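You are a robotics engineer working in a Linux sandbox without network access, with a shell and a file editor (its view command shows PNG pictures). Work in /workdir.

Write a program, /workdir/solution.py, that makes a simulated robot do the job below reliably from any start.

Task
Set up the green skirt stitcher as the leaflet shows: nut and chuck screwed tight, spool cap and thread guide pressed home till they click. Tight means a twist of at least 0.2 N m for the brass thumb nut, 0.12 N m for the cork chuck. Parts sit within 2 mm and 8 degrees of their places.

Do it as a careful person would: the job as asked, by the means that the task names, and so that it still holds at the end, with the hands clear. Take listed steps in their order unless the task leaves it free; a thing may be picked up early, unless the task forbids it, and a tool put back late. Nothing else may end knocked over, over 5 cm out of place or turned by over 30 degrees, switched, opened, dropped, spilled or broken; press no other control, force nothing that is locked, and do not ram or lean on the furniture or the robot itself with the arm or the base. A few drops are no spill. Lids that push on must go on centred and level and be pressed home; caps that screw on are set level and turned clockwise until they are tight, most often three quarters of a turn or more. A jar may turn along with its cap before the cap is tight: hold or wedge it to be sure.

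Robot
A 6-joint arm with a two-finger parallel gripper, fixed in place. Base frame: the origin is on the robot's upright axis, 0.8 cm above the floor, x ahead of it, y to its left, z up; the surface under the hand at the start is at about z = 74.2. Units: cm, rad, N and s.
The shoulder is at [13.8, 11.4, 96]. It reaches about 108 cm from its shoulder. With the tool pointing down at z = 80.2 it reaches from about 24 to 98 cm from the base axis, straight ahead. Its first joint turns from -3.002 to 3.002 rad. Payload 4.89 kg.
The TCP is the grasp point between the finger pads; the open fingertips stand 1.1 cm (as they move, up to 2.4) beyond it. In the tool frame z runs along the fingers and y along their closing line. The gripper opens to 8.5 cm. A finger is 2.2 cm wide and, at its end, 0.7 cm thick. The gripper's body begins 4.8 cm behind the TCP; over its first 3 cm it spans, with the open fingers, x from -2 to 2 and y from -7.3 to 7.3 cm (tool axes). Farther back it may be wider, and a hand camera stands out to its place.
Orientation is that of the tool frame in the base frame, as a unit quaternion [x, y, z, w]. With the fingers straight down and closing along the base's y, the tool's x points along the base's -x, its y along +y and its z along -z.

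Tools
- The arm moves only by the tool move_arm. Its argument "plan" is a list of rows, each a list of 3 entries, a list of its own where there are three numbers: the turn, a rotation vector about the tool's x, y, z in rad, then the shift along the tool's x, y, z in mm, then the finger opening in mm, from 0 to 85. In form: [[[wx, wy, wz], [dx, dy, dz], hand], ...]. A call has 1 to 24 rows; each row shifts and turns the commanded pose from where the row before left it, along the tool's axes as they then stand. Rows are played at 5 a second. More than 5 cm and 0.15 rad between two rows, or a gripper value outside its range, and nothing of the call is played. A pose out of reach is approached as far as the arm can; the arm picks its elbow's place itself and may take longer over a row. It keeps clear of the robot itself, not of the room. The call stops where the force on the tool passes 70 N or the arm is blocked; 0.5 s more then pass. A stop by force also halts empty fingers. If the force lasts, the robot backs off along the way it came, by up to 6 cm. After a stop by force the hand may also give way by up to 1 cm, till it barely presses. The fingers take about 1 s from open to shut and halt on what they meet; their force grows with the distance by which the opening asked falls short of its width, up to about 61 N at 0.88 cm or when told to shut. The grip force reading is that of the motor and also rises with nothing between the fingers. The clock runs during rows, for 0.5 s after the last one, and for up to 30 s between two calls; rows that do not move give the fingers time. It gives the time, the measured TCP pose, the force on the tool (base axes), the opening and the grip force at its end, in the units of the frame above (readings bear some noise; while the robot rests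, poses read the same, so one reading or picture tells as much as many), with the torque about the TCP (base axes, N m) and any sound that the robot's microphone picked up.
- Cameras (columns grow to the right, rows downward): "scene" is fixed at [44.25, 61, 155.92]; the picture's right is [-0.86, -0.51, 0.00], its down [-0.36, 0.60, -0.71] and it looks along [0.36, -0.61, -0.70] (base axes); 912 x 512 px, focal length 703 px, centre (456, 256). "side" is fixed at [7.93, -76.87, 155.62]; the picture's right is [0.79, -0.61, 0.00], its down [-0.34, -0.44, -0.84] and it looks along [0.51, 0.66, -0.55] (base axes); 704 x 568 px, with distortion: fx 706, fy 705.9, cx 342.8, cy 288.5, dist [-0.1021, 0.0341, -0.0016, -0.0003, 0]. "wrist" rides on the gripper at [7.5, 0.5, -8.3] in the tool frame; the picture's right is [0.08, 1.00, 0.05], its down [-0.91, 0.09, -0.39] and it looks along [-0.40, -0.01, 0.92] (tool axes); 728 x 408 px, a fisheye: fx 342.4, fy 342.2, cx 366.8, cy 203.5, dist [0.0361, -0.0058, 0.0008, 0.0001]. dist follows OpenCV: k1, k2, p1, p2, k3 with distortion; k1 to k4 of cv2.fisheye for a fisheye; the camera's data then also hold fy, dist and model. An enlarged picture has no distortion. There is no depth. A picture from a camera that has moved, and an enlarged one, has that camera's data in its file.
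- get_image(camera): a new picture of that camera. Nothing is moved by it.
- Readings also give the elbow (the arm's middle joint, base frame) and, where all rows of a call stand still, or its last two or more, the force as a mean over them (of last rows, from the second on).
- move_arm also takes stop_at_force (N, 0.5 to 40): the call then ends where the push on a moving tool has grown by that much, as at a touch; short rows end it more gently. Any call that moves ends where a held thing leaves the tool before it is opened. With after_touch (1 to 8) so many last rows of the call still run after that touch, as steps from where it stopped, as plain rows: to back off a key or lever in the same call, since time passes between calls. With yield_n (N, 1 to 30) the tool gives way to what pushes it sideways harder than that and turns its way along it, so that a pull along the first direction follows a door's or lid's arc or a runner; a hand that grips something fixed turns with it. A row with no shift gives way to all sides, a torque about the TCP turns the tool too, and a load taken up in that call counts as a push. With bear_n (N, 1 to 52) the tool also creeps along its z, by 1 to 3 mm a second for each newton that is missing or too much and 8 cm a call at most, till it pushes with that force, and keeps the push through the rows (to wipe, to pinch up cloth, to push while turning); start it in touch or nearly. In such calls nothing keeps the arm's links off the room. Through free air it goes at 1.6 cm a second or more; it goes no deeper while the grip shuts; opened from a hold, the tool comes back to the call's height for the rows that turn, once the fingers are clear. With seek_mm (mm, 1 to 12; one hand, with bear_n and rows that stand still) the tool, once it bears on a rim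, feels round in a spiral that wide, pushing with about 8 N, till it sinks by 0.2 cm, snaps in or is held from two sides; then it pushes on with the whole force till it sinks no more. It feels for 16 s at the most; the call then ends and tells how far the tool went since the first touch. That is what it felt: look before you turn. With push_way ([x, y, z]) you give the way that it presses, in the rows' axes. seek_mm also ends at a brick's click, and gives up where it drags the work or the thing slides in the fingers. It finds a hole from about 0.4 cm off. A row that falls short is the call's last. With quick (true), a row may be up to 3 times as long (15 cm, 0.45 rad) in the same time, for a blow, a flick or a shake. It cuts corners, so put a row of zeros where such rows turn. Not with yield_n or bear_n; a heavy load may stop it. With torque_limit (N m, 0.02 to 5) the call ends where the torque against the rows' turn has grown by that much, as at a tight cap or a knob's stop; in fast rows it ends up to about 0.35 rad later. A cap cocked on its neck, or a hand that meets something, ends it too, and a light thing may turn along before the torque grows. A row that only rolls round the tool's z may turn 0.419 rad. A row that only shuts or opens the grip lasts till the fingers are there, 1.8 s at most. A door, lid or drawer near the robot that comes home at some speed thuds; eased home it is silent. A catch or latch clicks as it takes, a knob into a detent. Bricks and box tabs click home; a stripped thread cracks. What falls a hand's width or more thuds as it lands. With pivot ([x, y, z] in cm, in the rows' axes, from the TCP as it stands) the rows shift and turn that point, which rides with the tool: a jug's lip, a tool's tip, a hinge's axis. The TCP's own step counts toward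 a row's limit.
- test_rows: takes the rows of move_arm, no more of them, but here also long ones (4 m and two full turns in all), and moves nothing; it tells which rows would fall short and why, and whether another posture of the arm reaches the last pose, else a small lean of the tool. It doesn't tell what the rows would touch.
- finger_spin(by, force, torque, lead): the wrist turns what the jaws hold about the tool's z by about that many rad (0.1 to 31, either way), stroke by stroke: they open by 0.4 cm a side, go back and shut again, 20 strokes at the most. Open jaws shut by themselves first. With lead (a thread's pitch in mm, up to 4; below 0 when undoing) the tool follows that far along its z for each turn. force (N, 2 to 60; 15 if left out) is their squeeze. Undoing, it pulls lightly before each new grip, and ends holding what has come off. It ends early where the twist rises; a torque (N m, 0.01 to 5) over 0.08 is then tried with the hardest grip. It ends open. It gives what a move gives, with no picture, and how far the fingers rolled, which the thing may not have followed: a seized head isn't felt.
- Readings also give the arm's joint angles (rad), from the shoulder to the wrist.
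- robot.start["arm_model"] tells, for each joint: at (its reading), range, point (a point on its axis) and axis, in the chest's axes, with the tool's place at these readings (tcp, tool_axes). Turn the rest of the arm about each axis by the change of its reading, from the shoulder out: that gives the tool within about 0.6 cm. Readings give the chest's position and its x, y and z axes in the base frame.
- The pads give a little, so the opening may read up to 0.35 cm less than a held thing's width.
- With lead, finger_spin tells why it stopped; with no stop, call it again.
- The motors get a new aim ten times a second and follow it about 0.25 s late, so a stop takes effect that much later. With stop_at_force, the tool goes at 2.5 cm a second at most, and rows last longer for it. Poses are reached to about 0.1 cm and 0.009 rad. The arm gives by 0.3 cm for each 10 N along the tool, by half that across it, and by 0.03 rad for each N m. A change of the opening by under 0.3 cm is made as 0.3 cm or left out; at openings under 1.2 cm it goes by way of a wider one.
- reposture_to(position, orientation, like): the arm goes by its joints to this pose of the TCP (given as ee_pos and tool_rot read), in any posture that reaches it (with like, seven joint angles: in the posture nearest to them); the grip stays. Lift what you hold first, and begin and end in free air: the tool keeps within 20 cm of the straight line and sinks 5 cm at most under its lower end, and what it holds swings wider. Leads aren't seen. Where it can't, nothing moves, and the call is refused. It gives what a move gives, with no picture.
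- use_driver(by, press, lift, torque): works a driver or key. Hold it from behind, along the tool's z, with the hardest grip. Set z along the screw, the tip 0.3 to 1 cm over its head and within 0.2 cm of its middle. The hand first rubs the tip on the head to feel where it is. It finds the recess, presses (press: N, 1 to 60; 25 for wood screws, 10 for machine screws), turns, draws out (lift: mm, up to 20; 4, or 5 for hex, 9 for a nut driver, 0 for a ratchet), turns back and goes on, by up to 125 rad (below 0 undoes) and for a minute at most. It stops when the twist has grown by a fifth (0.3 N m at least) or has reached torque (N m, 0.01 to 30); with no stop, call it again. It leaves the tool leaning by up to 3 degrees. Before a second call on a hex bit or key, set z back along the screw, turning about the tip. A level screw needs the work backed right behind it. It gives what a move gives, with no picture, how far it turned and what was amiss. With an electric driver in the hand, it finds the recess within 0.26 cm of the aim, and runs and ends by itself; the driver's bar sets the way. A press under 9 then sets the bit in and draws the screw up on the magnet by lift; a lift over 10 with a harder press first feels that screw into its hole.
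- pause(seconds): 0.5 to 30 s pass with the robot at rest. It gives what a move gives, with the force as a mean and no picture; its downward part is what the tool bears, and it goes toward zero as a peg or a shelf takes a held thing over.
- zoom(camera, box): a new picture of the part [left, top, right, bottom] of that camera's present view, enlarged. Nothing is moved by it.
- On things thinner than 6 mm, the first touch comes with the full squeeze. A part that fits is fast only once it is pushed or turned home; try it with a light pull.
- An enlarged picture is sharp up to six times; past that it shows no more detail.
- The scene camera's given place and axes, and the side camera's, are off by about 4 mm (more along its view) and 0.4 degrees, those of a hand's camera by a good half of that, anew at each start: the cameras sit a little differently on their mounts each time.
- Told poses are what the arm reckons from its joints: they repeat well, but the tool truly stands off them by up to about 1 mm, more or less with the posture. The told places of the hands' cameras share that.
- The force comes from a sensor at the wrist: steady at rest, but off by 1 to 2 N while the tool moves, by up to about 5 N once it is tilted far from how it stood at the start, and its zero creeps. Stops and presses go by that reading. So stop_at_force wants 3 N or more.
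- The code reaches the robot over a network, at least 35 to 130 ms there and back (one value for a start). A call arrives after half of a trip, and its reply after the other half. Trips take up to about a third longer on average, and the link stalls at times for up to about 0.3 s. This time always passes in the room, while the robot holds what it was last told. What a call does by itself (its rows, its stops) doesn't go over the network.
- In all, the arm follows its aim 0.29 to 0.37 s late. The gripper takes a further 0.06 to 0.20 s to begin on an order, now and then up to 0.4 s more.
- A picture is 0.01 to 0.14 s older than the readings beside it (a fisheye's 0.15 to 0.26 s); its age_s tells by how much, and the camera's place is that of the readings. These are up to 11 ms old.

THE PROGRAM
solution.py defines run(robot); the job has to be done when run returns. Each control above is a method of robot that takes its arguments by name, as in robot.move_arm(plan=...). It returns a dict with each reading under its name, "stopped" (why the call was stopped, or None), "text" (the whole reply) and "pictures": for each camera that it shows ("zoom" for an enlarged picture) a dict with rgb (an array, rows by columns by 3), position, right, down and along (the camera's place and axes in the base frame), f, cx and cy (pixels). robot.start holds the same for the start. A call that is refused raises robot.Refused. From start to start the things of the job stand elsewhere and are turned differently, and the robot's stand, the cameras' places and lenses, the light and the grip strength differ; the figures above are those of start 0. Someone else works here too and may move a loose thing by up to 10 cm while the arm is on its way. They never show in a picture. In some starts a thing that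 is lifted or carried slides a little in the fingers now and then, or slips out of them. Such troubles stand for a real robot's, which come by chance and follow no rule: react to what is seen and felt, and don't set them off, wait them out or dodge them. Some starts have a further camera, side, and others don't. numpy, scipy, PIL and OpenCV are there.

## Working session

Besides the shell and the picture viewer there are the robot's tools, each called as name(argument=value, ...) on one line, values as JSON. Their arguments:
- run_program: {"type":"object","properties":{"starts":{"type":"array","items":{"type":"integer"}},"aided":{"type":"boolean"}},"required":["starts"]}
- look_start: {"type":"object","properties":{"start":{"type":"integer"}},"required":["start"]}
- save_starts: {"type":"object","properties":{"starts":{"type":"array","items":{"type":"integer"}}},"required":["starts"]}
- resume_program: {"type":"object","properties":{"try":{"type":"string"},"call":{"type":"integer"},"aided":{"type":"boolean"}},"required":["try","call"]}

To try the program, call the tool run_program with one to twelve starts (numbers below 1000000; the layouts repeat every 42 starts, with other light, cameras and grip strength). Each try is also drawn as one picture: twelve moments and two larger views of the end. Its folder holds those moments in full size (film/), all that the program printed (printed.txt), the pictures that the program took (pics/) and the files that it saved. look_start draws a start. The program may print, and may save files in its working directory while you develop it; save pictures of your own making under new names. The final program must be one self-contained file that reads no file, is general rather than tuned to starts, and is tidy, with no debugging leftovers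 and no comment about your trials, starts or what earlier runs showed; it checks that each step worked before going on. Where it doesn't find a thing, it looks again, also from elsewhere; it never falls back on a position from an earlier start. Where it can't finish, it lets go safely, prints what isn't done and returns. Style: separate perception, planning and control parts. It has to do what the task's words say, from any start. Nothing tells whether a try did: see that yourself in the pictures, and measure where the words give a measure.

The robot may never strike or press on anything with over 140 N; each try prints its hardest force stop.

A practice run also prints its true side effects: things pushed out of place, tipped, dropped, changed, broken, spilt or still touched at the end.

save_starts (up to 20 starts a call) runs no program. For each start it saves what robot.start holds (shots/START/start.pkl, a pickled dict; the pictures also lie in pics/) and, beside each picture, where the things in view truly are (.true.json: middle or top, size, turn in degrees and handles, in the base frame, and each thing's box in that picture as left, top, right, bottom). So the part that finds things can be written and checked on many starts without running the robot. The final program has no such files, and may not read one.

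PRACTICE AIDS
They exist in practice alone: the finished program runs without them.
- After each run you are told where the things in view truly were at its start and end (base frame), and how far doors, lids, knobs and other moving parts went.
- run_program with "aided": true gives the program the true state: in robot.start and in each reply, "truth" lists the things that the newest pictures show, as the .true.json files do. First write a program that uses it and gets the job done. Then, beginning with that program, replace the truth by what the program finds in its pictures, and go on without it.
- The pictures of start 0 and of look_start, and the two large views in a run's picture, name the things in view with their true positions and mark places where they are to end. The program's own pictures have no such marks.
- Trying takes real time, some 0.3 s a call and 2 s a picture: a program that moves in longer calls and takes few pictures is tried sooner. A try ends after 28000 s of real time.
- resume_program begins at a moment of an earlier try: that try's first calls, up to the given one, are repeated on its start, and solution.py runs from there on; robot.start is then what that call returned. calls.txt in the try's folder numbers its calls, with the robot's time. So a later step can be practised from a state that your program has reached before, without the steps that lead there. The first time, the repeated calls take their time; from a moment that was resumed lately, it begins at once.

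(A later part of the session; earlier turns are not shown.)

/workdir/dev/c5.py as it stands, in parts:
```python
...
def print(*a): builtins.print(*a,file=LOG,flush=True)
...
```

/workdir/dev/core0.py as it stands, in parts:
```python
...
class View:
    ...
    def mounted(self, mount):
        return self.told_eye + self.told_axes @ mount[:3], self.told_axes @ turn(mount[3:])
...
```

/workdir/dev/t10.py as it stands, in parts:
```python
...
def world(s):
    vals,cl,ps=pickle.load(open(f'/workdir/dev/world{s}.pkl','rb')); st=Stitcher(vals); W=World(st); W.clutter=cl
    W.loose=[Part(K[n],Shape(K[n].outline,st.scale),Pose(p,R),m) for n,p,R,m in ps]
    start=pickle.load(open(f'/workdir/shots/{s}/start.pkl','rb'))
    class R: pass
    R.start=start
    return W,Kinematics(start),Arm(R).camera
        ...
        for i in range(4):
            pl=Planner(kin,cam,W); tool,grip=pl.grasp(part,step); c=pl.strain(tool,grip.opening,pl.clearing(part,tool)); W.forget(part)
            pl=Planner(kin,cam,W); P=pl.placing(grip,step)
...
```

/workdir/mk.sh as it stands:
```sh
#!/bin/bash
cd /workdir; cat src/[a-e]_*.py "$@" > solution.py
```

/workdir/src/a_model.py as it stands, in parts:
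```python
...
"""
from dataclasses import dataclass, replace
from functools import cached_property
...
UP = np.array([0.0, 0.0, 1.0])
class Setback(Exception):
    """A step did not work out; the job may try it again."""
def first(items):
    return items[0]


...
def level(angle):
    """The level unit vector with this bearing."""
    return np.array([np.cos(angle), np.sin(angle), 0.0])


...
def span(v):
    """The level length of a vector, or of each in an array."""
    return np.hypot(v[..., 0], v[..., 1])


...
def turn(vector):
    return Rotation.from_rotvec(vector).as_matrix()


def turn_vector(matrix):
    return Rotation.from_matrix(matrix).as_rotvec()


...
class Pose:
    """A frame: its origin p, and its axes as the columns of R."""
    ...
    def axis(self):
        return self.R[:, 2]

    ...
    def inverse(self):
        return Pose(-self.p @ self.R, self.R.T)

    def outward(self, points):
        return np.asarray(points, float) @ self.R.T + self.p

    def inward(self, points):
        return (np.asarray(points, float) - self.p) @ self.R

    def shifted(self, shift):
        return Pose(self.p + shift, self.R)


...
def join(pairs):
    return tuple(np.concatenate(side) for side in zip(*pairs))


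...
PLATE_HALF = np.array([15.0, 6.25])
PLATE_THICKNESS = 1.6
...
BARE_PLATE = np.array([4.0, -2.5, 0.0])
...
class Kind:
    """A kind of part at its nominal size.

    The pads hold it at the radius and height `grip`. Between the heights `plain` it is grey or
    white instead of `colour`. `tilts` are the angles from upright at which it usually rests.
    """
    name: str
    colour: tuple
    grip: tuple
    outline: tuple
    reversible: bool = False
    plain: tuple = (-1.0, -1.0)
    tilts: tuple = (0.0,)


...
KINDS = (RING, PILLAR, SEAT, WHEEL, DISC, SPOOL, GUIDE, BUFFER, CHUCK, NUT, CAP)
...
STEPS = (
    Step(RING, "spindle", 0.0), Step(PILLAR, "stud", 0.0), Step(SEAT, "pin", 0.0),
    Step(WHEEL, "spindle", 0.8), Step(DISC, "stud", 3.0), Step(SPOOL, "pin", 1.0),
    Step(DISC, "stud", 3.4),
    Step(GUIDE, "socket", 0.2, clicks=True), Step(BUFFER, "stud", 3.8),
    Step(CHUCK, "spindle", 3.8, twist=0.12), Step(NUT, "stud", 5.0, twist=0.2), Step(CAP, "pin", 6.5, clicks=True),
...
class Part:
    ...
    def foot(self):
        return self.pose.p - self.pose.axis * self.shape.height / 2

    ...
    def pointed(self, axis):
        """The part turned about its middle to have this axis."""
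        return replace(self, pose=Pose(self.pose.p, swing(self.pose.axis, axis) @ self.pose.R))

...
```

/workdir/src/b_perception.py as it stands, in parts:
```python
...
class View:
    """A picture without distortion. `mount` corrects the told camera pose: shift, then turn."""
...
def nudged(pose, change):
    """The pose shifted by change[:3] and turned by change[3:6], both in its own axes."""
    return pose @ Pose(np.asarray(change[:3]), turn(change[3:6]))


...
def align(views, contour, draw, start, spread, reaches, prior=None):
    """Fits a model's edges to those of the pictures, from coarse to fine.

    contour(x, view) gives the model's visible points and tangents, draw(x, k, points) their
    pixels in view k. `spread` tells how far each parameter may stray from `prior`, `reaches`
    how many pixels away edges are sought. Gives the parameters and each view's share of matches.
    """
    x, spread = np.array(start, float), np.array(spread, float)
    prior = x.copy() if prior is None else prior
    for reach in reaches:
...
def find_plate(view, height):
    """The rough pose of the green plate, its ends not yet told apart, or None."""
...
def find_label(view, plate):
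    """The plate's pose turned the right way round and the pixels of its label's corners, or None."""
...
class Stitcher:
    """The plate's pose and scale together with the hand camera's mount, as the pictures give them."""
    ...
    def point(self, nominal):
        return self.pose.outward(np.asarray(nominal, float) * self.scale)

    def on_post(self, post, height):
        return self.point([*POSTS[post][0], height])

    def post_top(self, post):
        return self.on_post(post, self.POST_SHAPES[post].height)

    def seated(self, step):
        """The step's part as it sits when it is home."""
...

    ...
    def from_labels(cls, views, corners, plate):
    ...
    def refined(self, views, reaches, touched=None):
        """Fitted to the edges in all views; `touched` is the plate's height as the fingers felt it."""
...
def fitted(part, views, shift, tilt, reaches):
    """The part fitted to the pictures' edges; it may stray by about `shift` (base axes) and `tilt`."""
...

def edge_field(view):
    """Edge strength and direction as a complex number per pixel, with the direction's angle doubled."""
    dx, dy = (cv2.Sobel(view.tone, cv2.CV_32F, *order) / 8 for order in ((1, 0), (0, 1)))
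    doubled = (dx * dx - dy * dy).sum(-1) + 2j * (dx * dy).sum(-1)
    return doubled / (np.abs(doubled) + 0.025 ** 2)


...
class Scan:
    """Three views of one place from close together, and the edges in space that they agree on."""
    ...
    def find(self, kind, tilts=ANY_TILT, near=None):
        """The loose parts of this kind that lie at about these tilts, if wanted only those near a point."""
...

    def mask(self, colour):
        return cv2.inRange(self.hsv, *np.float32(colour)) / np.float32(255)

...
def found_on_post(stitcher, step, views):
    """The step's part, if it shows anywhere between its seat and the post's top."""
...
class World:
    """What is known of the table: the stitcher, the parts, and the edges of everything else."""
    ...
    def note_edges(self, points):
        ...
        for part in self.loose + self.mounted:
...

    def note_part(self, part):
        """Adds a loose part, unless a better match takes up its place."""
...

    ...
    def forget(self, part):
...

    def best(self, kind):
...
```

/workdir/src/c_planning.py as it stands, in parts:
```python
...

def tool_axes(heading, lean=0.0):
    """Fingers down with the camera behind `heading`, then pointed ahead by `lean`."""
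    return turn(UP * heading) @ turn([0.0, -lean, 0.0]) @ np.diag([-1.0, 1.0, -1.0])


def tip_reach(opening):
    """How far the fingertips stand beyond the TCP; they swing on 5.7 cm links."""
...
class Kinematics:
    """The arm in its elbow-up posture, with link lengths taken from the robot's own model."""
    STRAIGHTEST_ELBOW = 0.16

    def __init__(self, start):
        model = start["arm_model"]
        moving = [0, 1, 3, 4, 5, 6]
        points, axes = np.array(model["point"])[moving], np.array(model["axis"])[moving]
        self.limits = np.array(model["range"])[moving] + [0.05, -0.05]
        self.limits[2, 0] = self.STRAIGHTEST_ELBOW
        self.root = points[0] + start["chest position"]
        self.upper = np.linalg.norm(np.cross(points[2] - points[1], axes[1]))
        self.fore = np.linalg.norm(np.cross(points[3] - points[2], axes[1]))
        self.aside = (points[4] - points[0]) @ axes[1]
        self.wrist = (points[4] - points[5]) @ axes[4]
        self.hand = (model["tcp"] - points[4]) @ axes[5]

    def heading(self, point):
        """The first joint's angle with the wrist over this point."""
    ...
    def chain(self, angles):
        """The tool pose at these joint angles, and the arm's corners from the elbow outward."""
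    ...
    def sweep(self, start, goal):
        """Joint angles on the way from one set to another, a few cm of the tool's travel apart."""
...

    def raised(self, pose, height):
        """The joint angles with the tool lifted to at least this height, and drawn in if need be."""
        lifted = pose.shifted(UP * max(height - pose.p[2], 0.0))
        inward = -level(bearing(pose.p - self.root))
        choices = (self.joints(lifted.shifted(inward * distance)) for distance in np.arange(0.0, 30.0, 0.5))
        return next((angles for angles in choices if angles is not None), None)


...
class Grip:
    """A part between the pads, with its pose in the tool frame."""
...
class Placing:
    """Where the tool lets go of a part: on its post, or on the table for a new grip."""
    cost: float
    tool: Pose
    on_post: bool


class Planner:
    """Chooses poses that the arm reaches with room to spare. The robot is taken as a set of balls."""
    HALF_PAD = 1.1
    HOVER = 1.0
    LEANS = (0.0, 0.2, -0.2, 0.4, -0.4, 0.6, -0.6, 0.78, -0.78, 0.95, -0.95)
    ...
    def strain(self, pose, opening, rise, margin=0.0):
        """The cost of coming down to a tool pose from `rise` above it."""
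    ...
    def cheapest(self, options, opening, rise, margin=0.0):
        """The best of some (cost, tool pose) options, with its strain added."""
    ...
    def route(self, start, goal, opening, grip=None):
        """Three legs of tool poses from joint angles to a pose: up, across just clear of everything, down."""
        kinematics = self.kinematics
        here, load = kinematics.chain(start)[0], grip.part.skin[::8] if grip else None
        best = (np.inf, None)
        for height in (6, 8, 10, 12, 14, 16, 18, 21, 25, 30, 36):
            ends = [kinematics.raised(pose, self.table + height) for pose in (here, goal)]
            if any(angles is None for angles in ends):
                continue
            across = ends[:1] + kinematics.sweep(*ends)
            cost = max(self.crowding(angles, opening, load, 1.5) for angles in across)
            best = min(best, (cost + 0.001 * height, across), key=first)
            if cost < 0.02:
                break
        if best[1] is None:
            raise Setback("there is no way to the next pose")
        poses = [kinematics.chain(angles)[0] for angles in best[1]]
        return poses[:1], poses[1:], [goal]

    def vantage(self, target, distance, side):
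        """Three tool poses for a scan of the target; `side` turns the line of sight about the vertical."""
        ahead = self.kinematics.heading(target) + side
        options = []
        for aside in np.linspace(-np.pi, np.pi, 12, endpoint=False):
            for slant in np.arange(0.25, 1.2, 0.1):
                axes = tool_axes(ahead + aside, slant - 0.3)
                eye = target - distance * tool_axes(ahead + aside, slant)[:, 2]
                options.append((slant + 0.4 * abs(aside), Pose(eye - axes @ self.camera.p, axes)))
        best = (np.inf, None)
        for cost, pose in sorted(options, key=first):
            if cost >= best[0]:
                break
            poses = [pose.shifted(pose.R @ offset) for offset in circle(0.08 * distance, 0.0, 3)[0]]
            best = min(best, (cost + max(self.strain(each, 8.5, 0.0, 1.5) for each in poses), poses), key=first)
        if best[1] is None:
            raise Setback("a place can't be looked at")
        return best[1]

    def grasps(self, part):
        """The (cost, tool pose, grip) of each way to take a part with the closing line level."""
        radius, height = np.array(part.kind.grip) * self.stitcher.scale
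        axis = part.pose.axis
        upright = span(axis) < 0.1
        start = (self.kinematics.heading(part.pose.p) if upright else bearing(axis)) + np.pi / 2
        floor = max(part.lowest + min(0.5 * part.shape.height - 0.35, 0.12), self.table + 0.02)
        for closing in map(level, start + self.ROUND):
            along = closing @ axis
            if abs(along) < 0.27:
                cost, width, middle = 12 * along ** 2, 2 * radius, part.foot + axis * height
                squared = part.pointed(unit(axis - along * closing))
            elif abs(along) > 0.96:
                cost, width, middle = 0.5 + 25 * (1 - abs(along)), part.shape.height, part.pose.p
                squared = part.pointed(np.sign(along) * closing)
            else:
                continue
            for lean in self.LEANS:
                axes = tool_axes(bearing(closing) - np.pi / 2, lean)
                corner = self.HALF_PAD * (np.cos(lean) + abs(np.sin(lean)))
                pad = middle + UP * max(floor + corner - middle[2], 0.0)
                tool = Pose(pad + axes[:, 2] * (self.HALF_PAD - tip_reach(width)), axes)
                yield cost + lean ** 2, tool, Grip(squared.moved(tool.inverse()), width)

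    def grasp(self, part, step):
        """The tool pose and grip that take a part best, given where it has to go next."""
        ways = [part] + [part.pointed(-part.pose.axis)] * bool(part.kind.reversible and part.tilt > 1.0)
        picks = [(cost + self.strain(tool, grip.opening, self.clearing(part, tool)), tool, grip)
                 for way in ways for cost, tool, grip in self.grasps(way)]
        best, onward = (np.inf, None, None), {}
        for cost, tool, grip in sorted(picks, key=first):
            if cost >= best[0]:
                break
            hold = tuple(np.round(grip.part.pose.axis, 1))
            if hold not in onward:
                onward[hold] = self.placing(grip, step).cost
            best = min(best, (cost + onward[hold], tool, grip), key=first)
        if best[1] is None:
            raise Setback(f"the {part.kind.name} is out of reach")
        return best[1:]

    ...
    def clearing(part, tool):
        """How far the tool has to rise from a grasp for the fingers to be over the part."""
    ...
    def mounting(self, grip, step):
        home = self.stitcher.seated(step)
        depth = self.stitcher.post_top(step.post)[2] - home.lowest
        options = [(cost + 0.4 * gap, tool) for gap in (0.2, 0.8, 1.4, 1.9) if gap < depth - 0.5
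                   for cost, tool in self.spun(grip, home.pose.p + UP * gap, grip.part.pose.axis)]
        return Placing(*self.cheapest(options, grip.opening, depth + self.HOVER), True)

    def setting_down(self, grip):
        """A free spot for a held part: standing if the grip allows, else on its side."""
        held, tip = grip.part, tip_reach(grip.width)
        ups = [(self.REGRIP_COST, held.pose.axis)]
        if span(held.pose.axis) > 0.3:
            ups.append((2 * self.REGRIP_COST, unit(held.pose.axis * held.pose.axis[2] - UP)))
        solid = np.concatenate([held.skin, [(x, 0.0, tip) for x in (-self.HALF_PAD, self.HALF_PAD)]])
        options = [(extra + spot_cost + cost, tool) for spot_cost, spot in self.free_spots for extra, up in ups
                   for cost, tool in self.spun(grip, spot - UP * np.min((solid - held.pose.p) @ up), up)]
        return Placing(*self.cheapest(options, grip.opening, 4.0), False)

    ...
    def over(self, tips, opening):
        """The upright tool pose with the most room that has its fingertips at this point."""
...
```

```bash
cd /workdir; cat > src/d_control.py <<'E'


# ======================================================================================
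# Control
# ======================================================================================

class Arm:
    """Moves the tool, keeps the latest readings and takes the hand camera's pictures."""
    MOST_ROWS = 24
    STILL = (np.zeros(3), np.zeros(3))
    SQUEEZE = 0.6
    TOUCH = 6.0
    HARDEST_PRESS = 55.0

    def __init__(self, robot):
        self.robot = robot
        self.reading = robot.start
        self.opening = min(self.width, WIDE_OPEN)
        self.settled = True
        self.clicks = 0
        self.mount = np.zeros(6)
        self.lens = robot.start["pictures"]["wrist"]
        self.camera = self.pose.inverse() @ View(self.lens).told

    @property
    def pose(self):
        return Pose(np.array(self.reading["ee_pos"], float), Rotation.from_quat(self.reading["tool_rot"]).as_matrix())

    @property
    def joints(self):
        return np.array(self.reading["joint angles"])[Kinematics.MOVING]

    @property
    def width(self):
        return self.reading["gripper_width"]

    def call(self, control, **arguments):
        try:
            self.reading = getattr(self.robot, control)(**arguments)
        except self.robot.Refused as refusal:
            raise Setback(f"the robot refused a call: {refusal}") from refusal
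        self.settled = control == "pause"
        self.clicks += any(sound in str(self.reading.get("heard")) for sound in ("snap", "click"))
        return self.reading

    def play(self, rows, **options):
        """Plays (turn, shift) rows; tells whether all of them ran."""
        plan = [[list(map(float, spin)), [10 * float(d) for d in shift], 10 * float(self.opening)]
                for spin, shift in rows]
        return not any(self.call("move_arm", plan=plan[i:i + self.MOST_ROWS], **options)["stopped"]
                       for i in range(0, len(plan), self.MOST_ROWS))

    def rows_through(self, poses, step):
        """Rows that go through the poses in straight lines, at most `step` cm each."""
        rows, here = [], self.pose
        for pose in poses:
            change = here.inverse() @ pose
            spin = turn_vector(change.R)
            count = int(max(np.linalg.norm(change.p) / step, np.linalg.norm(spin) / 0.145)) + 1
            rows += [(spin / count, change.p @ turn(spin * i / count) / count) for i in range(count)]
            here = pose
        return rows

    def follow(self, poses, step=4.0):
        if not self.play(self.rows_through(poses, step)):
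            raise Setback(f"a move ended early ({self.reading['stopped']})")

    def slide(self, shift, step=2.0):
        """Shifts the tool without turning it."""
        self.follow([self.pose.shifted(shift)], step)

    def lower(self, distance):
        """Creeps down until something stays in the way; gives the distance that is left."""
        goal = self.pose.p[2] - distance
        while not self.play(self.rows_through([self.pose.shifted(-UP * distance)], 0.2), stop_at_force=self.TOUCH):
            before, distance = distance, self.pose.p[2] - goal
            if distance < 0.05 or before - distance < 0.08:
                return distance
        return 0.0

    def seek(self):
        """Feels round for the hole or the post under the held part, and sinks in if it finds it."""
        self.play([self.STILL] * 4, bear_n=8, seek_mm=4, push_way=[float(x) for x in -self.pose.R[2]])

    def set_opening(self, opening):
        self.opening = float(np.clip(opening, 0.0, WIDE_OPEN))
        self.play([self.STILL] * 2)

    def close_on(self, width):
        self.set_opening(width - self.SQUEEZE)
        if not self.holds(width):
            raise Setback("the fingers did not close on the part")

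    def holds(self, width):
        return self.opening < width and self.opening + 0.13 < self.width < width + 0.45

    def press(self):
        """Pushes down harder and harder, until a click is heard."""
        clicks, unloaded = self.clicks, self.reading["wrist_force"][2]
        for _ in range(20):
            if self.clicks > clicks or self.reading["wrist_force"][2] - unloaded > self.HARDEST_PRESS:
                return
            self.slide(-UP * 0.2)

    def spin(self, torque):
        """Runs a nut down its thread by a few turns; tells whether it came to a stop."""
        stopped = self.call("finger_spin", by=25, lead=1.0, torque=torque)["stopped"]
        self.opening = self.width
        return bool(stopped)

    def twist(self, width, torque):
        """Grips and turns clockwise in small steps; tells whether the wrist felt this torque."""
        unloaded = self.reading["wrist_torque"][2]
        self.close_on(width)
        for _ in range(25):
            self.play([(UP * 0.04, np.zeros(3))])
            if self.reading["wrist_torque"][2] - unloaded > torque:
                return True
        return False

    def look(self, points):
        """An enlarged hand-camera picture that holds these points, taken at rest."""
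        if not self.settled:
            self.call("pause", seconds=0.7)
        lens, local = self.lens, nudged(self.pose @ self.camera, self.mount).inward(points)
        matrix = np.array([[lens["f"], 0, lens["cx"]], [0, lens.get("fy", lens["f"]), lens["cy"]], [0, 0, 1]])
        flat = local[:, :2] / np.maximum(local[:, 2:], 1.0)
        middle, half = (flat.max(0) + flat.min(0)) / 2, max(np.ptp(flat, axis=0).max() / 2, 0.18)
        corners = np.c_[middle + half * np.array([[-1, -1], [1, -1], [-1, 1], [1, 1]]), np.ones(4)][None]
        model = cv2.fisheye if lens.get("model") == "fisheye" else cv2
        distortion = np.array(lens.get("dist", np.zeros(4)), float)
        pixels = model.projectPoints(corners, np.zeros(3), np.zeros(3), matrix, distortion)[0].reshape(4, 2)
        size = np.array(lens["rgb"].shape[1::-1])
        low, high = np.sort(pixels, 0)[1:3]
        low = np.clip(low, 0, size - 40)
        box = np.r_[low, np.clip(high, low + 40, size)]
        return View(self.robot.zoom(camera="wrist", box=[int(b) for b in box])["pictures"]["zoom"], self.mount)

    def look_at(self, point, radius):
        across = (self.pose @ self.camera).R[:, :2].T * radius
        return self.look(np.r_[point + across, point - across])
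E
cat > src/e_job.py <<'E'


# ======================================================================================
# The job
# ======================================================================================

class Calibration:
    """Finds the stitcher and measures it, and with it the hand camera's mount."""
    ROUGH_TABLE = 74.2

    def __init__(self, arm, kinematics):
        self.arm, self.kinematics = arm, kinematics

    def hold_over(self, point, spin=0.0):
        pose = Pose(point, tool_axes(self.kinematics.heading(point) + spin))
        self.arm.follow(self.kinematics.path(self.arm.joints, pose))

    def sightings(self, height):
        """Rough poses of the plate: from the pictures at the start, then from a look round."""
        pictures = self.arm.robot.start["pictures"]
        for name in sorted(set(pictures) - {"wrist"}):
            yield find_plate(View(pictures[name]), height)
        for side in (0.0, 0.6, -0.6):
            target = self.kinematics.root * [1, 1, 0] + 62 * level(side) + UP * height
            self.hold_over(target + UP * 38)
            yield find_plate(self.arm.look_at(target, 32), height)

    def overview(self, plate):
        """The stitcher as three views of its label give it, and these views; None if it isn't there."""
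        rim = [np.r_[(PLATE_HALF + 2) * (along, across), 0] for along in (-1, 1) for across in (-1, 1)]
        views, labels = [], []
        for spin in (0.0, 1.6, -1.6, -0.8, 0.8, 2.4):
            self.hold_over(plate.p + UP * 22, spin)
            view = self.arm.look(plate.outward(rim))
            plate = plate if views else find_plate(view, plate.p[2]) or plate
            found = find_label(view, plate)
            if found is not None:
                views.append(view)
                labels.append(found[1])
            if len(views) == 3:
                stitcher, matches = Stitcher.from_labels(views, labels, found[0]).refined(views, (8, 5, 3, 2))
                return (stitcher, views) if matches.mean() > 0.35 else None
        return None

    def touch_plate(self, stitcher):
        """The plate's height as the fingertips feel it."""
        arm = self.arm
        arm.opening = 2.0
        spin = stitcher.values[3] + np.pi / 2 - self.kinematics.heading(stitcher.pose.p)
        self.hold_over(stitcher.point(BARE_PLATE) + UP * 13, np.arctan(np.tan(spin)))
        arm.slide(-UP * 8.5)
        left = arm.lower(3.6)
        height = arm.pose.p[2] - tip_reach(arm.width)
        arm.slide(UP * 11)
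        arm.opening = WIDE_OPEN
        if left < 0.1:
            raise Setback("the stitcher's plate is not where it seemed to be")
        return height

    def measure(self):
        """The stitcher, and the colour of white in the hand camera."""
        plates = filter(None, self.sightings(self.ROUGH_TABLE + PLATE_THICKNESS))
        stitcher, views = next(filter(None, map(self.overview, plates)), (None, None))
        if stitcher is None:
            raise Setback("the stitcher was not found")
        white, height = stitcher.white(views), self.touch_plate(stitcher)
        stitcher, _ = stitcher.refined(views, (3, 2), height)
        self.arm.mount = stitcher.mount
        for post, spin in (("pin", 0), ("stud", 2), ("stud", 0), ("stud", -2), ("socket", 0), ("spindle", 0)):
            self.hold_over(stitcher.on_post(post, 12), spin)
            views.append(self.arm.look_at((stitcher.on_post(post, 0) + stitcher.post_top(post)) / 2, 6))
        stitcher, _ = stitcher.refined(views, (10, 6, 3, 2), height)
        self.arm.mount = stitcher.mount
        return stitcher, white


class Job:
    """Takes the leaflet's steps in their order, checking each and trying again after a setback."""
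    ATTEMPTS = 8
    AREAS = ((-34, -15), (-34, 13), (-11, 13), (-11, -15), (11, -15), (11, 13), (34, 13), (34, -15))

    def __init__(self, robot):
        self.arm, self.kinematics = Arm(robot), Kinematics(robot.start)
        self.world = self.stitcher = self.white = None
        self.grip = self.last_seen = None
        self.tried, self.done = [], []

    def run(self):
        self.stitcher, self.white = Calibration(self.arm, self.kinematics).measure()
        self.world = World(self.stitcher)
        for place in self.areas():
            self.survey(place)
        for step in STEPS:
            self.take(step)
            self.done.append(step)

    def take(self, step):
        """Gets one part home."""
        self.arm.clicks, self.tried, self.last_seen = 0, [], None
        for _ in range(self.ATTEMPTS):
            try:
                while not self.is_on_post(step):
                    self.pick(step)
                    self.deliver(step)
                if step.clicks:
                    self.press_home(step)
                if step.twist:
                    self.screw_tight(step)
                self.world.mounted.append(self.stitcher.seated(step))
                return
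            except Setback as setback:
                print(f"{step.kind.name}: {setback}")
                self.free_hand()
        raise Setback(f"the {step.kind.name} could not be mounted")

    # ------------------------------------------------------------------------------ moving

    def planner(self):
        return Planner(self.kinematics, self.arm.camera, self.world)

    def go(self, goal, opening=None):
        """Goes to a tool pose over whatever is in the way, and gives the fingers this opening on the way."""
        opening = self.arm.opening if opening is None else opening
        up, across, down = self.planner().route(self.arm.joints, goal, opening, self.grip)
        self.arm.follow(up)
        self.arm.opening = opening
        self.arm.follow(across)
        self.arm.follow(down, 2.5)

    def free_hand(self):
        """Puts down whatever the fingers hold and gets them clear."""
        if self.grip and self.arm.holds(self.grip.width):
            with suppress(Setback):
                placing = self.planner().setting_down(self.grip)
                self.go(placing.hover)
                self.set_down(placing)
        if self.grip:
            self.last_seen, self.grip = self.grip.part.moved(self.arm.pose).pose.p, None
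        self.arm.set_opening(self.arm.width + 0.8)

    def withdraw(self):
        self.free_hand()
        if self.world:
            self.go(self.planner().over(self.stitcher.pose.p + UP * 22, WIDE_OPEN), WIDE_OPEN)

    # ----------------------------------------------------------------------------- looking

    def areas(self):
        return [self.stitcher.pose.outward([*area, -PLATE_THICKNESS]) for area in self.AREAS]

    def scan(self, target, distance, radius, side):
        poses, views = self.planner().vantage(target, distance, side), []
        for pose in poses:
            if views:
                self.arm.follow([pose])
            else:
                self.go(pose, WIDE_OPEN)
            views.append(self.arm.look_at(target, radius))
        scan = Scan(views, self.stitcher, self.white)
        self.world.note_edges(scan.points)
        return scan

    def survey(self, place, side=0.0, wanted=None):
        """Notes the parts round a place: all that lie as usual, or those of the wanted kind however they lie."""
        scan = self.scan(np.r_[place[:2], self.stitcher.table], 46, 23, side)
        for part in scan.find(wanted) if wanted else (part for kind in KINDS for part in scan.find(kind, kind.tilts)):
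            self.world.note_part(part)

    def locate(self, kind):
        """A loose part of this kind, freshly seen from close by, and the views of it."""
        for side, least_match in ((0.0, 0.53), (1.2, 0.47), (-1.2, 0.47)):
            places, misses = self.areas(), []
            while places or self.world.best(kind):
                if self.last_seen is not None:
                    places.sort(key=lambda place: span(place - self.last_seen))
                    self.survey(self.last_seen, side, kind)
                    self.last_seen = None
                guess = self.world.best(kind)
                if guess is None:
                    self.survey(places.pop(0), side, kind)
                    continue
                self.world.forget(guess)
                if any(span(guess.pose.p - miss) < 1.0 for miss in misses):
                    continue
                scan = self.scan(guess.pose.p, 26, 10, side)
                part = scan.find_again(guess, least_match)
                if part is not None:
                    self.world.note_part(part)
                    return part, scan.views
                self.last_seen = guess.pose.p
                misses.append(guess.pose.p)
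        raise Setback("it was not found")

    def seen_on_post(self, step):
        home = self.stitcher.seated(step)
        return found_on_post(self.stitcher, step, [self.arm.look_at(home.pose.p, home.shape.extent + 3)])

    def is_on_post(self, step):
        """Whether the part has slid down its post as far as it goes by itself."""
        home = self.stitcher.seated(step)
        if self.last_seen is None or span(self.last_seen - home.pose.p) > 1.5:
            return False
        part = self.seen_on_post(step)
        if part is None:
            return False
        if part.lowest - home.lowest < (1.0 if step.clicks or step.twist else 0.18):
            return True
        return False

    # ---------------------------------------------------------------------------- handling

    def pick(self, step):
        arm = self.arm
        if len(self.tried) >= self.ATTEMPTS:
            raise Setback("it has been picked up too often")
        part, views = self.locate(step.kind)
        tool, grip = self.planner().grasp(part, step, self.tried)
        self.tried.append(tool)
        self.go(tool.shifted(UP * Planner.clearing(part, tool)), grip.opening)
        self.world.forget(part)
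        self.last_seen = part.pose.p
        seen = seen_again(part, views, arm.look_at(part.pose.p, part.shape.extent + 3))
        if seen is None:
            raise Setback("it is no longer in its place")
        tool = tool.shifted(seen.pose.p - part.pose.p)
        arm.slide((tool.p - arm.pose.p) * [1, 1, 0] - UP * 0.6, 0.3)
        if arm.lower(arm.pose.p[2] - tool.p[2]) > 0.3:
            raise Setback("the fingers were blocked on their way down")
        arm.close_on(grip.width)
        self.grip = replace(grip, part=grip.part.moved(arm.pose.inverse() @ tool))

    def deliver(self, step):
        """Takes the held part to its post, or to the table if it needs another grip."""
        for _ in range(4):
            placing = self.planner().placing(self.grip, step)
            self.go(placing.hover)
            if not placing.on_post:
                return self.set_down(placing)
            if self.thread(placing, step):
                return self.let_go(placing)
        raise Setback("it did not go onto its post")

    def thread(self, placing, step):
        """Sees how the part sits in the fingers, lines it up with the post and lowers it; tells if it went on."""
        arm, top, goal = self.arm, self.stitcher.post_top(step.post), self.grip.part.moved(placing.tool)
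        held = self.grip.part.moved(arm.pose)
        held = seen_in_hand(held, arm.pose, arm.look_at(held.pose.p, held.shape.extent + 3))
        self.grip = replace(self.grip, part=held.moved(arm.pose.inverse()))
        if held.tilt > 0.07 or held.lowest < top[2] + 0.45:
            return False
        arm.slide(top + UP * 0.3 - held.foot, 0.3)
        arm.lower(top[2] + 0.3 - goal.lowest)
        engaged = top[2] - 0.25
        if arm.holds(self.grip.width) and self.grip.part.moved(arm.pose).foot[2] > engaged:
            arm.seek()
        if not arm.holds(self.grip.width):
            raise Setback("it slipped from the fingers")
        return self.grip.part.moved(arm.pose).foot[2] < engaged

    def set_down(self, placing):
        self.arm.lower(placing.rise + 0.3)
        self.let_go(placing)

    def let_go(self, placing):
        self.arm.set_opening(self.grip.opening)
        self.last_seen, self.grip = self.grip.part.moved(self.arm.pose).pose.p, None
        self.arm.slide(UP * (placing.hover.p[2] - self.arm.pose.p[2]))

    def press_home(self, step):
        home = self.stitcher.seated(step)
        if not self.arm.clicks:
            self.arm.slide(UP * 3.0)
            self.go(self.planner().over(home.foot + UP * (home.shape.height + 2.0), 0.0), 0.0)
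            self.arm.lower(2.3)
            self.arm.press()
            self.arm.slide(UP * 5.0)
        if not self.arm.clicks:
            raise Setback("no click was heard")

    def screw_tight(self, step):
        arm, home = self.arm, self.stitcher.seated(step)
        radius, height = np.array(step.kind.grips[0]) * self.stitcher.scale
        tool = self.planner().over(home.foot + UP * (height + 0.4 - Planner.HALF_PAD), 2 * radius)
        arm.slide(UP * 2.0)
        self.go(tool.shifted(UP * 3.5), 2 * radius + 1.1)
        if arm.lower(3.5) > 0.3:
            raise Setback("the fingers were blocked on their way down")
        for _ in range(5):
            stopped = arm.spin(step.twist + 0.06)
            arm.follow(self.kinematics.path(arm.joints, tool))
            if stopped:
                break
        tight = arm.twist(2 * radius, step.twist + 0.15)
        arm.set_opening(2 * radius + 1.1)
        arm.slide(UP * 3.5)
        part = self.seen_on_post(step)
        if not tight or part is None or part.lowest > home.lowest + 0.15:
            raise Setback("it is not screwed down tight")


def run(robot):
    job = Job(robot)
    try:
        job.run()
    except Setback as setback:
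        print(f"Stopped: {setback}.")
    with suppress(Setback):
        job.withdraw()
    left = [step.kind.name for step in STEPS if step not in job.done]
    print(f"Not done: {', '.join(left)}." if left else "The stitcher is set up.")
E
python - <<'E'
import re
def sub(p,pairs):
    s=open(p).read()
    for a,b in pairs:
        assert s.count(a)==1,(p,a,s.count(a))
        s=s.replace(a,b)
    open(p,'w').write(s)
p='src/a_model.py'
sub(p,[("from dataclasses import","from contextlib import suppress\nfrom dataclasses import"),
("The pads hold it at the radius and height `grip`. Between the heights `plain` it is grey or\n    white instead of `colour`. `tilts` are the angles from upright at which it usually rests.",
 "The pads hold it at one of the (radius, height) `grips`, best at the first. Between the heights\n    `plain` it is grey or white instead of `colour`. It usually rests at one of the `tilts` from upright."),
("    grip: tuple\n","    grips: tuple\n")])
s=open(p).read()
s=re.sub(r'(= Kind\("[a-z ]+", [A-Z]+, )(\([0-9., ]+\))',r'\1(\2,)',s).replace("PINK, ((0.9, 4.9),)","PINK, ((0.9, 4.9), (0.7, 2.5))")
open(p,'w').write(s)
sub('src/b_perception.py',[
("    def mask(self, colour):",'''    def find_again(self, guess, least_match):
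        """The part that was seen from farther away, or None."""
        for tilts in ((guess.tilt, np.pi - guess.tilt), self.ANY_TILT):
            part = max(self.find(guess.kind, tilts, guess.pose.p), key=lambda part: part.match, default=None)
            if part is not None and part.match > least_match:
                return levelled(part)
        return None

    def mask(self, colour):'''),
("def edge_field(view):",'''def levelled(part):
    """The part set level if it nearly is."""
    return part.pointed(UP * np.sign(part.pose.axis[2])) if span(part.pose.axis) < 0.1 else part


def seen_again(part, views, view):
    """The part fitted to one more view, or None if it doesn't show there."""
    part = fitted(part, [*views, view, view], 0.3, 0.05, (14, 8, 4, 2, 2))
    return part if fitted(part, [view], 0.05, 0.02, (3, 2)).match > 0.33 else None


def seen_in_hand(held, tool, view):
    """A held part as it shows now; it may have slid down or swung between the pads."""
    kept = fitted(held, [view], [0.1, 0.1, 0.05], 0.03, (10, 6, 3, 2))
    pads = Pose(tool.p + tool.axis, tool.R)
    slips = [(pads @ Pose(np.zeros(3), turn([0.0, swung, 0.0]))).shifted(-UP * sunk) @ pads.inverse()
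             for sunk in (0.0, 0.3, 0.6, 0.9) for swung in (0.0, -0.15, 0.15, -0.3, 0.3)]
    moved = max((fitted(held.moved(slip), [view], 0.15, 0.08, (14, 8, 4, 2, 2)) for slip in slips),
                key=lambda part: part.match)
    return moved if moved.match > kept.match + 0.06 else kept


def edge_field(view):''')])
sub('src/c_planning.py',[
("def tool_axes(","WIDE_OPEN = 8.5\n\n\ndef tool_axes("),
("    STRAIGHTEST_ELBOW = 0.16\n","    MOVING = [0, 1, 3, 4, 5, 6]\n    STRAIGHTEST_ELBOW = 0.16\n"),
("        moving = [0, 1, 3, 4, 5, 6]\n",""),
('np.array(model["point"])[moving], np.array(model["axis"])[moving]','np.array(model["point"])[self.MOVING], np.array(model["axis"])[self.MOVING]'),
('np.array(model["range"])[moving]','np.array(model["range"])[self.MOVING]'),
("    def raised(self",'''    def path(self, start, goal):
        """Tool poses on the joints' direct way from these angles to a pose."""
        angles = self.joints(goal)
        if angles is None:
            raise Setback("a pose is out of reach")
        return [self.chain(each)[0] for each in self.sweep(start, angles)]

    def raised(self'''),
('''    tool: Pose
    on_post: bool
''','''    tool: Pose
    rise: float
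    on_post: bool

    @property
    def hover(self):
        return self.tool.shifted(UP * self.rise)
'''),
("        return poses[:1], poses[1:], [goal]",'''        rises, sinks = poses[0].p[2] > here.p[2] + 0.1, poses[-1].p[2] > goal.p[2] + 0.01
        return poses[:1] if rises else [], poses[1:], [goal] if sinks else []'''),
("self.strain(each, 8.5, 0.0, 1.5)","self.strain(each, WIDE_OPEN, 0.0, 1.5)"),
('''    def grasps(self, part):
        """The (cost, tool pose, grip) of each way to take a part with the closing line level."""
        radius, height = np.array(part.kind.grip) * self.stitcher.scale
''','''    def grasps(self, part, radius, height):
        """The (cost, tool pose, grip) of each way to take a part with the closing line level."""
'''),
("if abs(along) < 0.27:","if abs(along) < 0.52:"),
('''    def grasp(self, part, step):
        """The tool pose and grip that take a part best, given where it has to go next."""''',
'''    def grasp(self, part, step, tried):
        """The tool pose and grip that take a part best, given where it goes next and what was tried in vain."""
        def repeats(tool):
            return sum(span(tool.p - old.p) < 1.0 and np.trace(tool.R.T @ old.R) > 2.8 for old in tried)
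'''),
('''        picks = [(cost + self.strain(tool, grip.opening, self.clearing(part, tool)), tool, grip)
                 for way in ways for cost, tool, grip in self.grasps(way)]''',
'''        picks = [(cost + rank + repeats(tool) + self.strain(tool, grip.opening, self.clearing(part, tool)), tool, grip)
                 for way in ways for rank, place in enumerate(np.array(part.kind.grips) * self.stitcher.scale)
                 for cost, tool, grip in self.grasps(way, *place)]'''),
("return Placing(*self.cheapest(options, grip.opening, depth + self.HOVER), True)",
 '''cost, tool = self.cheapest(options, grip.opening, depth + self.HOVER)
        rise = top + self.HOVER - grip.part.moved(tool).lowest if tool else 0.0
        return Placing(cost, tool, rise, True)'''),
("        depth = self.stitcher.post_top(step.post)[2] - home.lowest\n","        top = self.stitcher.post_top(step.post)[2]\n        depth = top - home.lowest\n"),
("return Placing(*self.cheapest(options, grip.opening, 4.0), False)","return Placing(*self.cheapest(options, grip.opening, 3.0), 3.0, False)"),
])
sub('dev/t10.py',[("pl.grasp(part,step)","pl.grasp(part,step,[])")])
E
cat > dev/sub.py <<'E'
def sub(p,pairs):
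    s=open('/workdir/'+p).read()
    for a,b in pairs:
        assert s.count(a)==1,(p,a,s.count(a))
        s=s.replace(a,b)
    open('/workdir/'+p,'w').write(s)
E
export OMP_NUM_THREADS=1; (python dev/t10.py 0 3 5 8 > /tmp/a.txt 2>&1 &) ; python dev/t10.py 13 14 15 18; sleep 3; cat /tmp/a.txt
```

```text
13 seat(r56 w4.4 lean0.2 c0.0>post lean0.2 c0.2) disc(r92 w2.8 lean0.2 c0.0>post lean0.2 c0.1) guide(r105 w1.4 lean-0.8 c1.0>table lean-0.7 c6.8)(r64 w1.8 lean0.8 c0.3>post lean-0.8 c1.0) 4s
14 seat(r90 w4.4 lean0.2 c0.0>post lean0.2 c0.2) guide(r84 w1.4 lean0.2 c0.3>table lean0.0 c6.1)(r72 w1.8 lean-0.6 c0.0>post lean1.0 c1.5) chuck(r96 w3.6 lean0.2 c0.2>post lean0.2 c0.1) 7s
15 seat(r76 w4.6 lean-0.2 c0.0>post lean-0.2 c0.4) disc(r57 w2.9 lean0.2 c0.1>post lean0.2 c0.1) guide(r60 w1.9 lean-0.8 c0.0>post lean0.7 c0.9) 5s
18 ring(r98 w2.9 lean0.4 c0.0>post lean0.4 c0.4) wheel(r91 w2.7 lean0.2 c0.0>post lean0.2 c0.1) spool(r103 w3.6 lean0.6 c0.1>post lean0.6 c0.6) guide(r64 w1.7 lean-0.6 c0.0>post lean0.9 c1.2) 4s
0 seat(r93 w4.4 lean0.2 c0.0>post lean0.2 c0.2) spool(r103 w3.8 lean0.6 c0.0>post lean0.6 c0.6) guide(r79 w1.4 lean-0.6 c0.3>post lean0.9 c1.3) 6s
3 pillar(r94 w1.6 lean0.2 c0.0>post lean0.2 c0.1) seat(r74 w4.5 lean0.2 c0.0>post lean0.2 c0.3) guide(r76 w1.4 lean-0.6 c0.5>post lean0.9 c1.3) 5s
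5 ring(r93 w2.9 lean0.2 c0.0>post lean0.2 c0.4) seat(r64 w4.2 lean0.2 c0.0>post lean0.2 c0.2) wheel(r100 w2.7 lean0.4 c0.1>post lean0.4 c0.3) guide(r61 w1.7 lean-0.8 c0.0>post lean0.7 c0.8) buffer(r93 w1.7 lean0.2 c0.0>post lean0.2 c0.1) chuck(r97 w3.4 lean0.4 c0.0>post lean0.4 c0.3) nut(r86 w2.5 lean-0.0 c0.7>post lean0.7 c0.9) 4s
8 ring(r92 w3.1 lean0.2 c0.0>post lean0.2 c0.3) pillar(r85 w1.7 lean0.2 c4.0>post lean0.2 c0.1) seat(r84 w4.6 lean-0.2 c0.0>post lean-0.2 c0.4) guide(r59 w1.5 lean-0.8 c0.1>post lean0.5 c0.5) chuck(r104 w3.7 lean0.8 c13.9>post lean0.8 c1.0) cap(r91 w2.9 lean0.2 c0.0>post lean0.2 c0.1) 4s
```

```bash
cd /workdir; cat > dev/trace.py <<'E'


import builtins as _b, time as _t, pickle as _pk, traceback as _tb
_LOG=open('log.txt','w'); _T0=_t.time(); _S=dict(pics=0,truth=[],depth=0)
np.set_printoptions(suppress=True,linewidth=200,precision=2)
def _log(*a): _b.print('%4.0f'%(_t.time()-_T0),' '*_S['depth'],*a,file=_LOG,flush=True)
def print(*a): _log('PRINT',*a); _b.print(*[str(x)[:110] for x in a])
def _d(x):
    if isinstance(x,Part):
        s='<%s %s ax%s m%.2f'%(x.kind.name.split()[-1],x.pose.p,x.pose.axis,x.match)
        T=[t for t in _S['truth'] if t['name']==x.kind.name]
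        if T and x.pose.p[2]>30:
            t=min(T,key=lambda t:np.linalg.norm(x.pose.p-t['centre'])); s+=' ERR%s tilt %.0f/%.0f'%(x.pose.p-t['centre'],np.degrees(x.tilt),t['tilt'])
        return s+'>'
    if isinstance(x,Pose): return 'Pose(%s z%s x%s)'%(x.p,x.axis,x.R[:,0])
    if isinstance(x,Grip): return 'Grip(%s w%.2f)'%(_d(x.part),x.width)
    if isinstance(x,Placing): return 'Placing(c%.2f %s rise%.1f %s)'%(x.cost,_d(x.tool),x.rise,x.on_post)
    if isinstance(x,Step): return x.kind.name
    if isinstance(x,Kind): return x.name
    if isinstance(x,(tuple,list)): return '('+', '.join(_d(y) for y in x[:5])+')'
    if isinstance(x,(float,np.floating)): return '%.2f'%x
    if isinstance(x,(np.ndarray,int,bool,np.bool_,str,type(None))): return str(x)
    return type(x).__name__
def _wrap(owner,name,enter=True,args=True):
    f=owner[name] if isinstance(owner,dict) else getattr(owner,name)
    def g(*a,**k):
        A=' '.join(_d(x) for x in a[0 if isinstance(owner,dict) else 1:]) if args else ''
        if enter: _log('>',name,A)
        _S['depth']+=1
        try: r=f(*a,**k)
        finally: _S['depth']-=1
        if not enter: _log('=',name,A,'->',_d(r))
        elif r is not None: _log('<',name,_d(r))
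        return r
    if isinstance(owner,dict): owner[name]=g
    else: setattr(owner,name,g)
for _n in 'take pick deliver thread set_down let_go press_home screw_tight survey locate free_hand withdraw is_on_post'.split():
    if hasattr(Job,_n): _wrap(Job,_n)
for _n in 'lower seek press spin twist close_on'.split(): _wrap(Arm,_n)
for _n in 'seen_again seen_in_hand found_on_post'.split(): _wrap(globals(),_n,False,False)
_wrap(World,'note_part',False); _wrap(Planner,'grasp',False,False); _wrap(Stitcher,'refined',False,False)
_call,_look,_run,_take=Arm.call,Arm.look,run,Job.take
def _c(self,control,**k):
    r=_call(self,control,**k)
    if control!='pause': _log('.',control[:4],len(k.get('plan',[])),{a:b for a,b in k.items() if a not in('plan','push_way')} or '','t',r['time'],r['ee_pos'],'F',r['wrist_force'],'Tz',r['wrist_torque'][2],'w',r['gripper_width'],r['gripper_force'],'j6',r['joint angles'][-1],r.get('heard',''),r.get('fingers rolled',''),(r['stopped'] or '')[:(60 if 'as much as' in (r['stopped'] or '') else 200)])
    return r
def _l(self,points):
    if not hasattr(self,'_z'):
        z=self._z=self.robot.zoom
        def zoom(**k):
            r=z(**k); _S['truth']=r.get('truth',[]); return r
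        self.robot.zoom=zoom
    v=_look(self,points); _log('. pic',_S['pics']); _S['pics']+=1; return v
def _tk(self,step):
    W=self.world
    _pk.dump(dict(values=self.stitcher.values,white=self.white,clutter=W.clutter,loose=[(p.kind.name,p.pose.p,p.pose.R,p.match) for p in W.loose],start={k:v for k,v in self.arm.robot.start.items() if k!='pictures'},camera=(self.arm.camera.p,self.arm.camera.R)),open('world%02d.pkl'%STEPS.index(step),'wb'))
    return _take(self,step)
Arm.call,Arm.look,Job.take=_c,_l,_tk
def run(robot):
    try: _run(robot)
    except Exception: _log(_tb.format_exc()); raise
E
./mk.sh dev/trace.py; python -c "import ast;ast.parse(open('solution.py').read())"
```

```text
(no output)
```

run_program(starts=[19,0], aided=true)

```text
start 19: the program ran to its end; ended at 1151 s after 697 calls; force stops 0; side effects: none; picture: runs/015_start19/film.png
truly, at the start (base frame, cm): spool seat middle [52.9, 40.7, 74.8], turned 89.0 degrees; thread spool middle [57.7, 45.8, 77.0], turned 154.0 degrees; brass pillar middle [80.2, 7.6, 75.8], turned -77.0 degrees; tension disc middle [56.7, -6.2, 76.3], turned 105.0 degrees; tension disc middle [59.0, -12.1, 76.3], turned -88.0 degrees; tension buffer middle [65.9, -7.1, 75.7], turned -55.0 degrees; bronze ring middle [82.3, 12.6, 74.7], turned 166.0 degrees; hand wheel middle [85.7, 28.2, 75.8], turned -175.0 degrees; spool cap middle [79.0, 33.7, 75.1], turned -23.0 degrees; brass thumb nut middle [59.6, 9.2, 75.1], turned -11.0 degrees; thread guide middle [79.9, 17.4, 75.1], turned 25.0 degrees; cork chuck middle [73.3, 51.6, 75.7], turned 79.0 degrees; green plume middle [57.7, -44.2, 81.0], turned -79.0 degrees; green plume middle [63.5, -43.0, 81.0], turned -79.0 degrees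; pink plume middle [51.9, -45.4, 81.0], turned -79.0 degrees; red disc middle [56.7, -24.4, 76.2], turned 70.0 degrees
truly, at the end (base frame, cm): spool seat middle [70.2, 29.4, 76.4], turned 85.0 degrees; thread spool middle [70.2, 29.4, 79.6], turned 141.0 degrees; brass pillar middle [69.4, 22.8, 77.4], turned -64.0 degrees; tension disc middle [69.3, 22.8, 79.0], turned 80.0 degrees; tension disc middle [69.3, 22.8, 79.4], turned -96.0 degrees; tension buffer middle [69.3, 22.8, 80.2], turned -107.0 degrees; bronze ring middle [67.6, 9.9, 76.3], turned 152.0 degrees; hand wheel middle [67.6, 10.0, 78.2], turned 169.0 degrees; spool cap middle [70.2, 29.4, 83.0], turned -53.0 degrees; brass thumb nut middle [69.3, 22.8, 81.5], turned -121.0 degrees; thread guide middle [70.2, 16.9, 78.9], turned -178.0 degrees; cork chuck middle [67.6, 10.0, 81.0], turned 85.0 degrees; parts board middle [64.7, -6.5, 75.6], turned -69.0 degrees; leaflet middle [101.6, 14.5, 87.4], turned -97.0 degrees
thread guide: a move ended early (stopped in row 10: the held thing left the tool; the commanded pose is now t
brass thumb nut: the fingers were blocked on their way down
The stitcher is set up.

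start 0: the program ran to its end; ended at 922 s after 496 calls; force stops 0; side effects: none; picture: runs/015_start0/film.png
truly, at the start (base frame, cm): spool seat middle [99.3, 1.6, 74.7], turned -141.0 degrees; thread spool middle [103.0, 34.1, 76.9], turned -14.0 degrees; brass pillar middle [90.0, 7.7, 75.7], turned 135.0 degrees; tension disc middle [70.8, -15.2, 76.2], turned 77.0 degrees; tension disc middle [70.7, -21.6, 76.2], turned -101.0 degrees; tension buffer middle [57.6, -14.8, 74.8], turned 166.0 degrees; bronze ring middle [69.6, 10.2, 74.6], turned 180.0 degrees; hand wheel middle [88.5, 25.0, 75.7], turned 179.0 degrees; spool cap middle [65.0, -0.4, 74.9], turned 60.0 degrees; brass thumb nut middle [74.6, -27.6, 74.9], turned -14.0 degrees; thread guide middle [81.4, -21.8, 75.8], turned 123.0 degrees; cork chuck middle [67.5, 17.1, 75.5], turned -127.0 degrees; yellow disc middle [57.5, -23.7, 76.1], turned 46.0 degrees; steel washer middle [62.7, -28.7, 76.1], turned 46.0 degrees; peg board middle [63.2, -29.1, 75.4], turned -134.0 degrees; red disc middle [67.9, -33.7, 76.1], turned 46.0 degrees
truly, at the end (base frame, cm): spool seat middle [82.0, 16.6, 76.3], turned -132.0 degrees; thread spool middle [82.0, 16.6, 79.6], turned -42.0 degrees; brass pillar middle [80.8, 9.9, 77.3], turned 134.0 degrees; tension disc middle [80.7, 9.8, 79.0], turned 107.0 degrees; tension disc middle [80.7, 9.8, 79.4], turned -86.0 degrees; tension buffer middle [80.8, 9.8, 80.2], turned -169.0 degrees; bronze ring middle [78.3, -3.2, 76.2], turned 166.0 degrees; hand wheel middle [78.4, -3.3, 78.1], turned 164.0 degrees; spool cap middle [82.0, 16.6, 83.1], turned 83.0 degrees; brass thumb nut middle [80.7, 9.8, 81.6], turned -81.0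 degrees; thread guide middle [81.4, 3.8, 78.9], turned 175.0 degrees; cork chuck middle [78.3, -3.3, 81.0], turned -92.0 degrees; parts board middle [78.3, -18.6, 75.4], turned -91.0 degrees; leaflet middle [114.9, 6.9, 86.5], turned -101.0 degrees; yellow disc middle [57.5, -23.7, 76.1], turned 46.0 degrees; steel washer middle [62.7, -28.7, 76.1], turned 46.0 degrees
The stitcher is set up.
```

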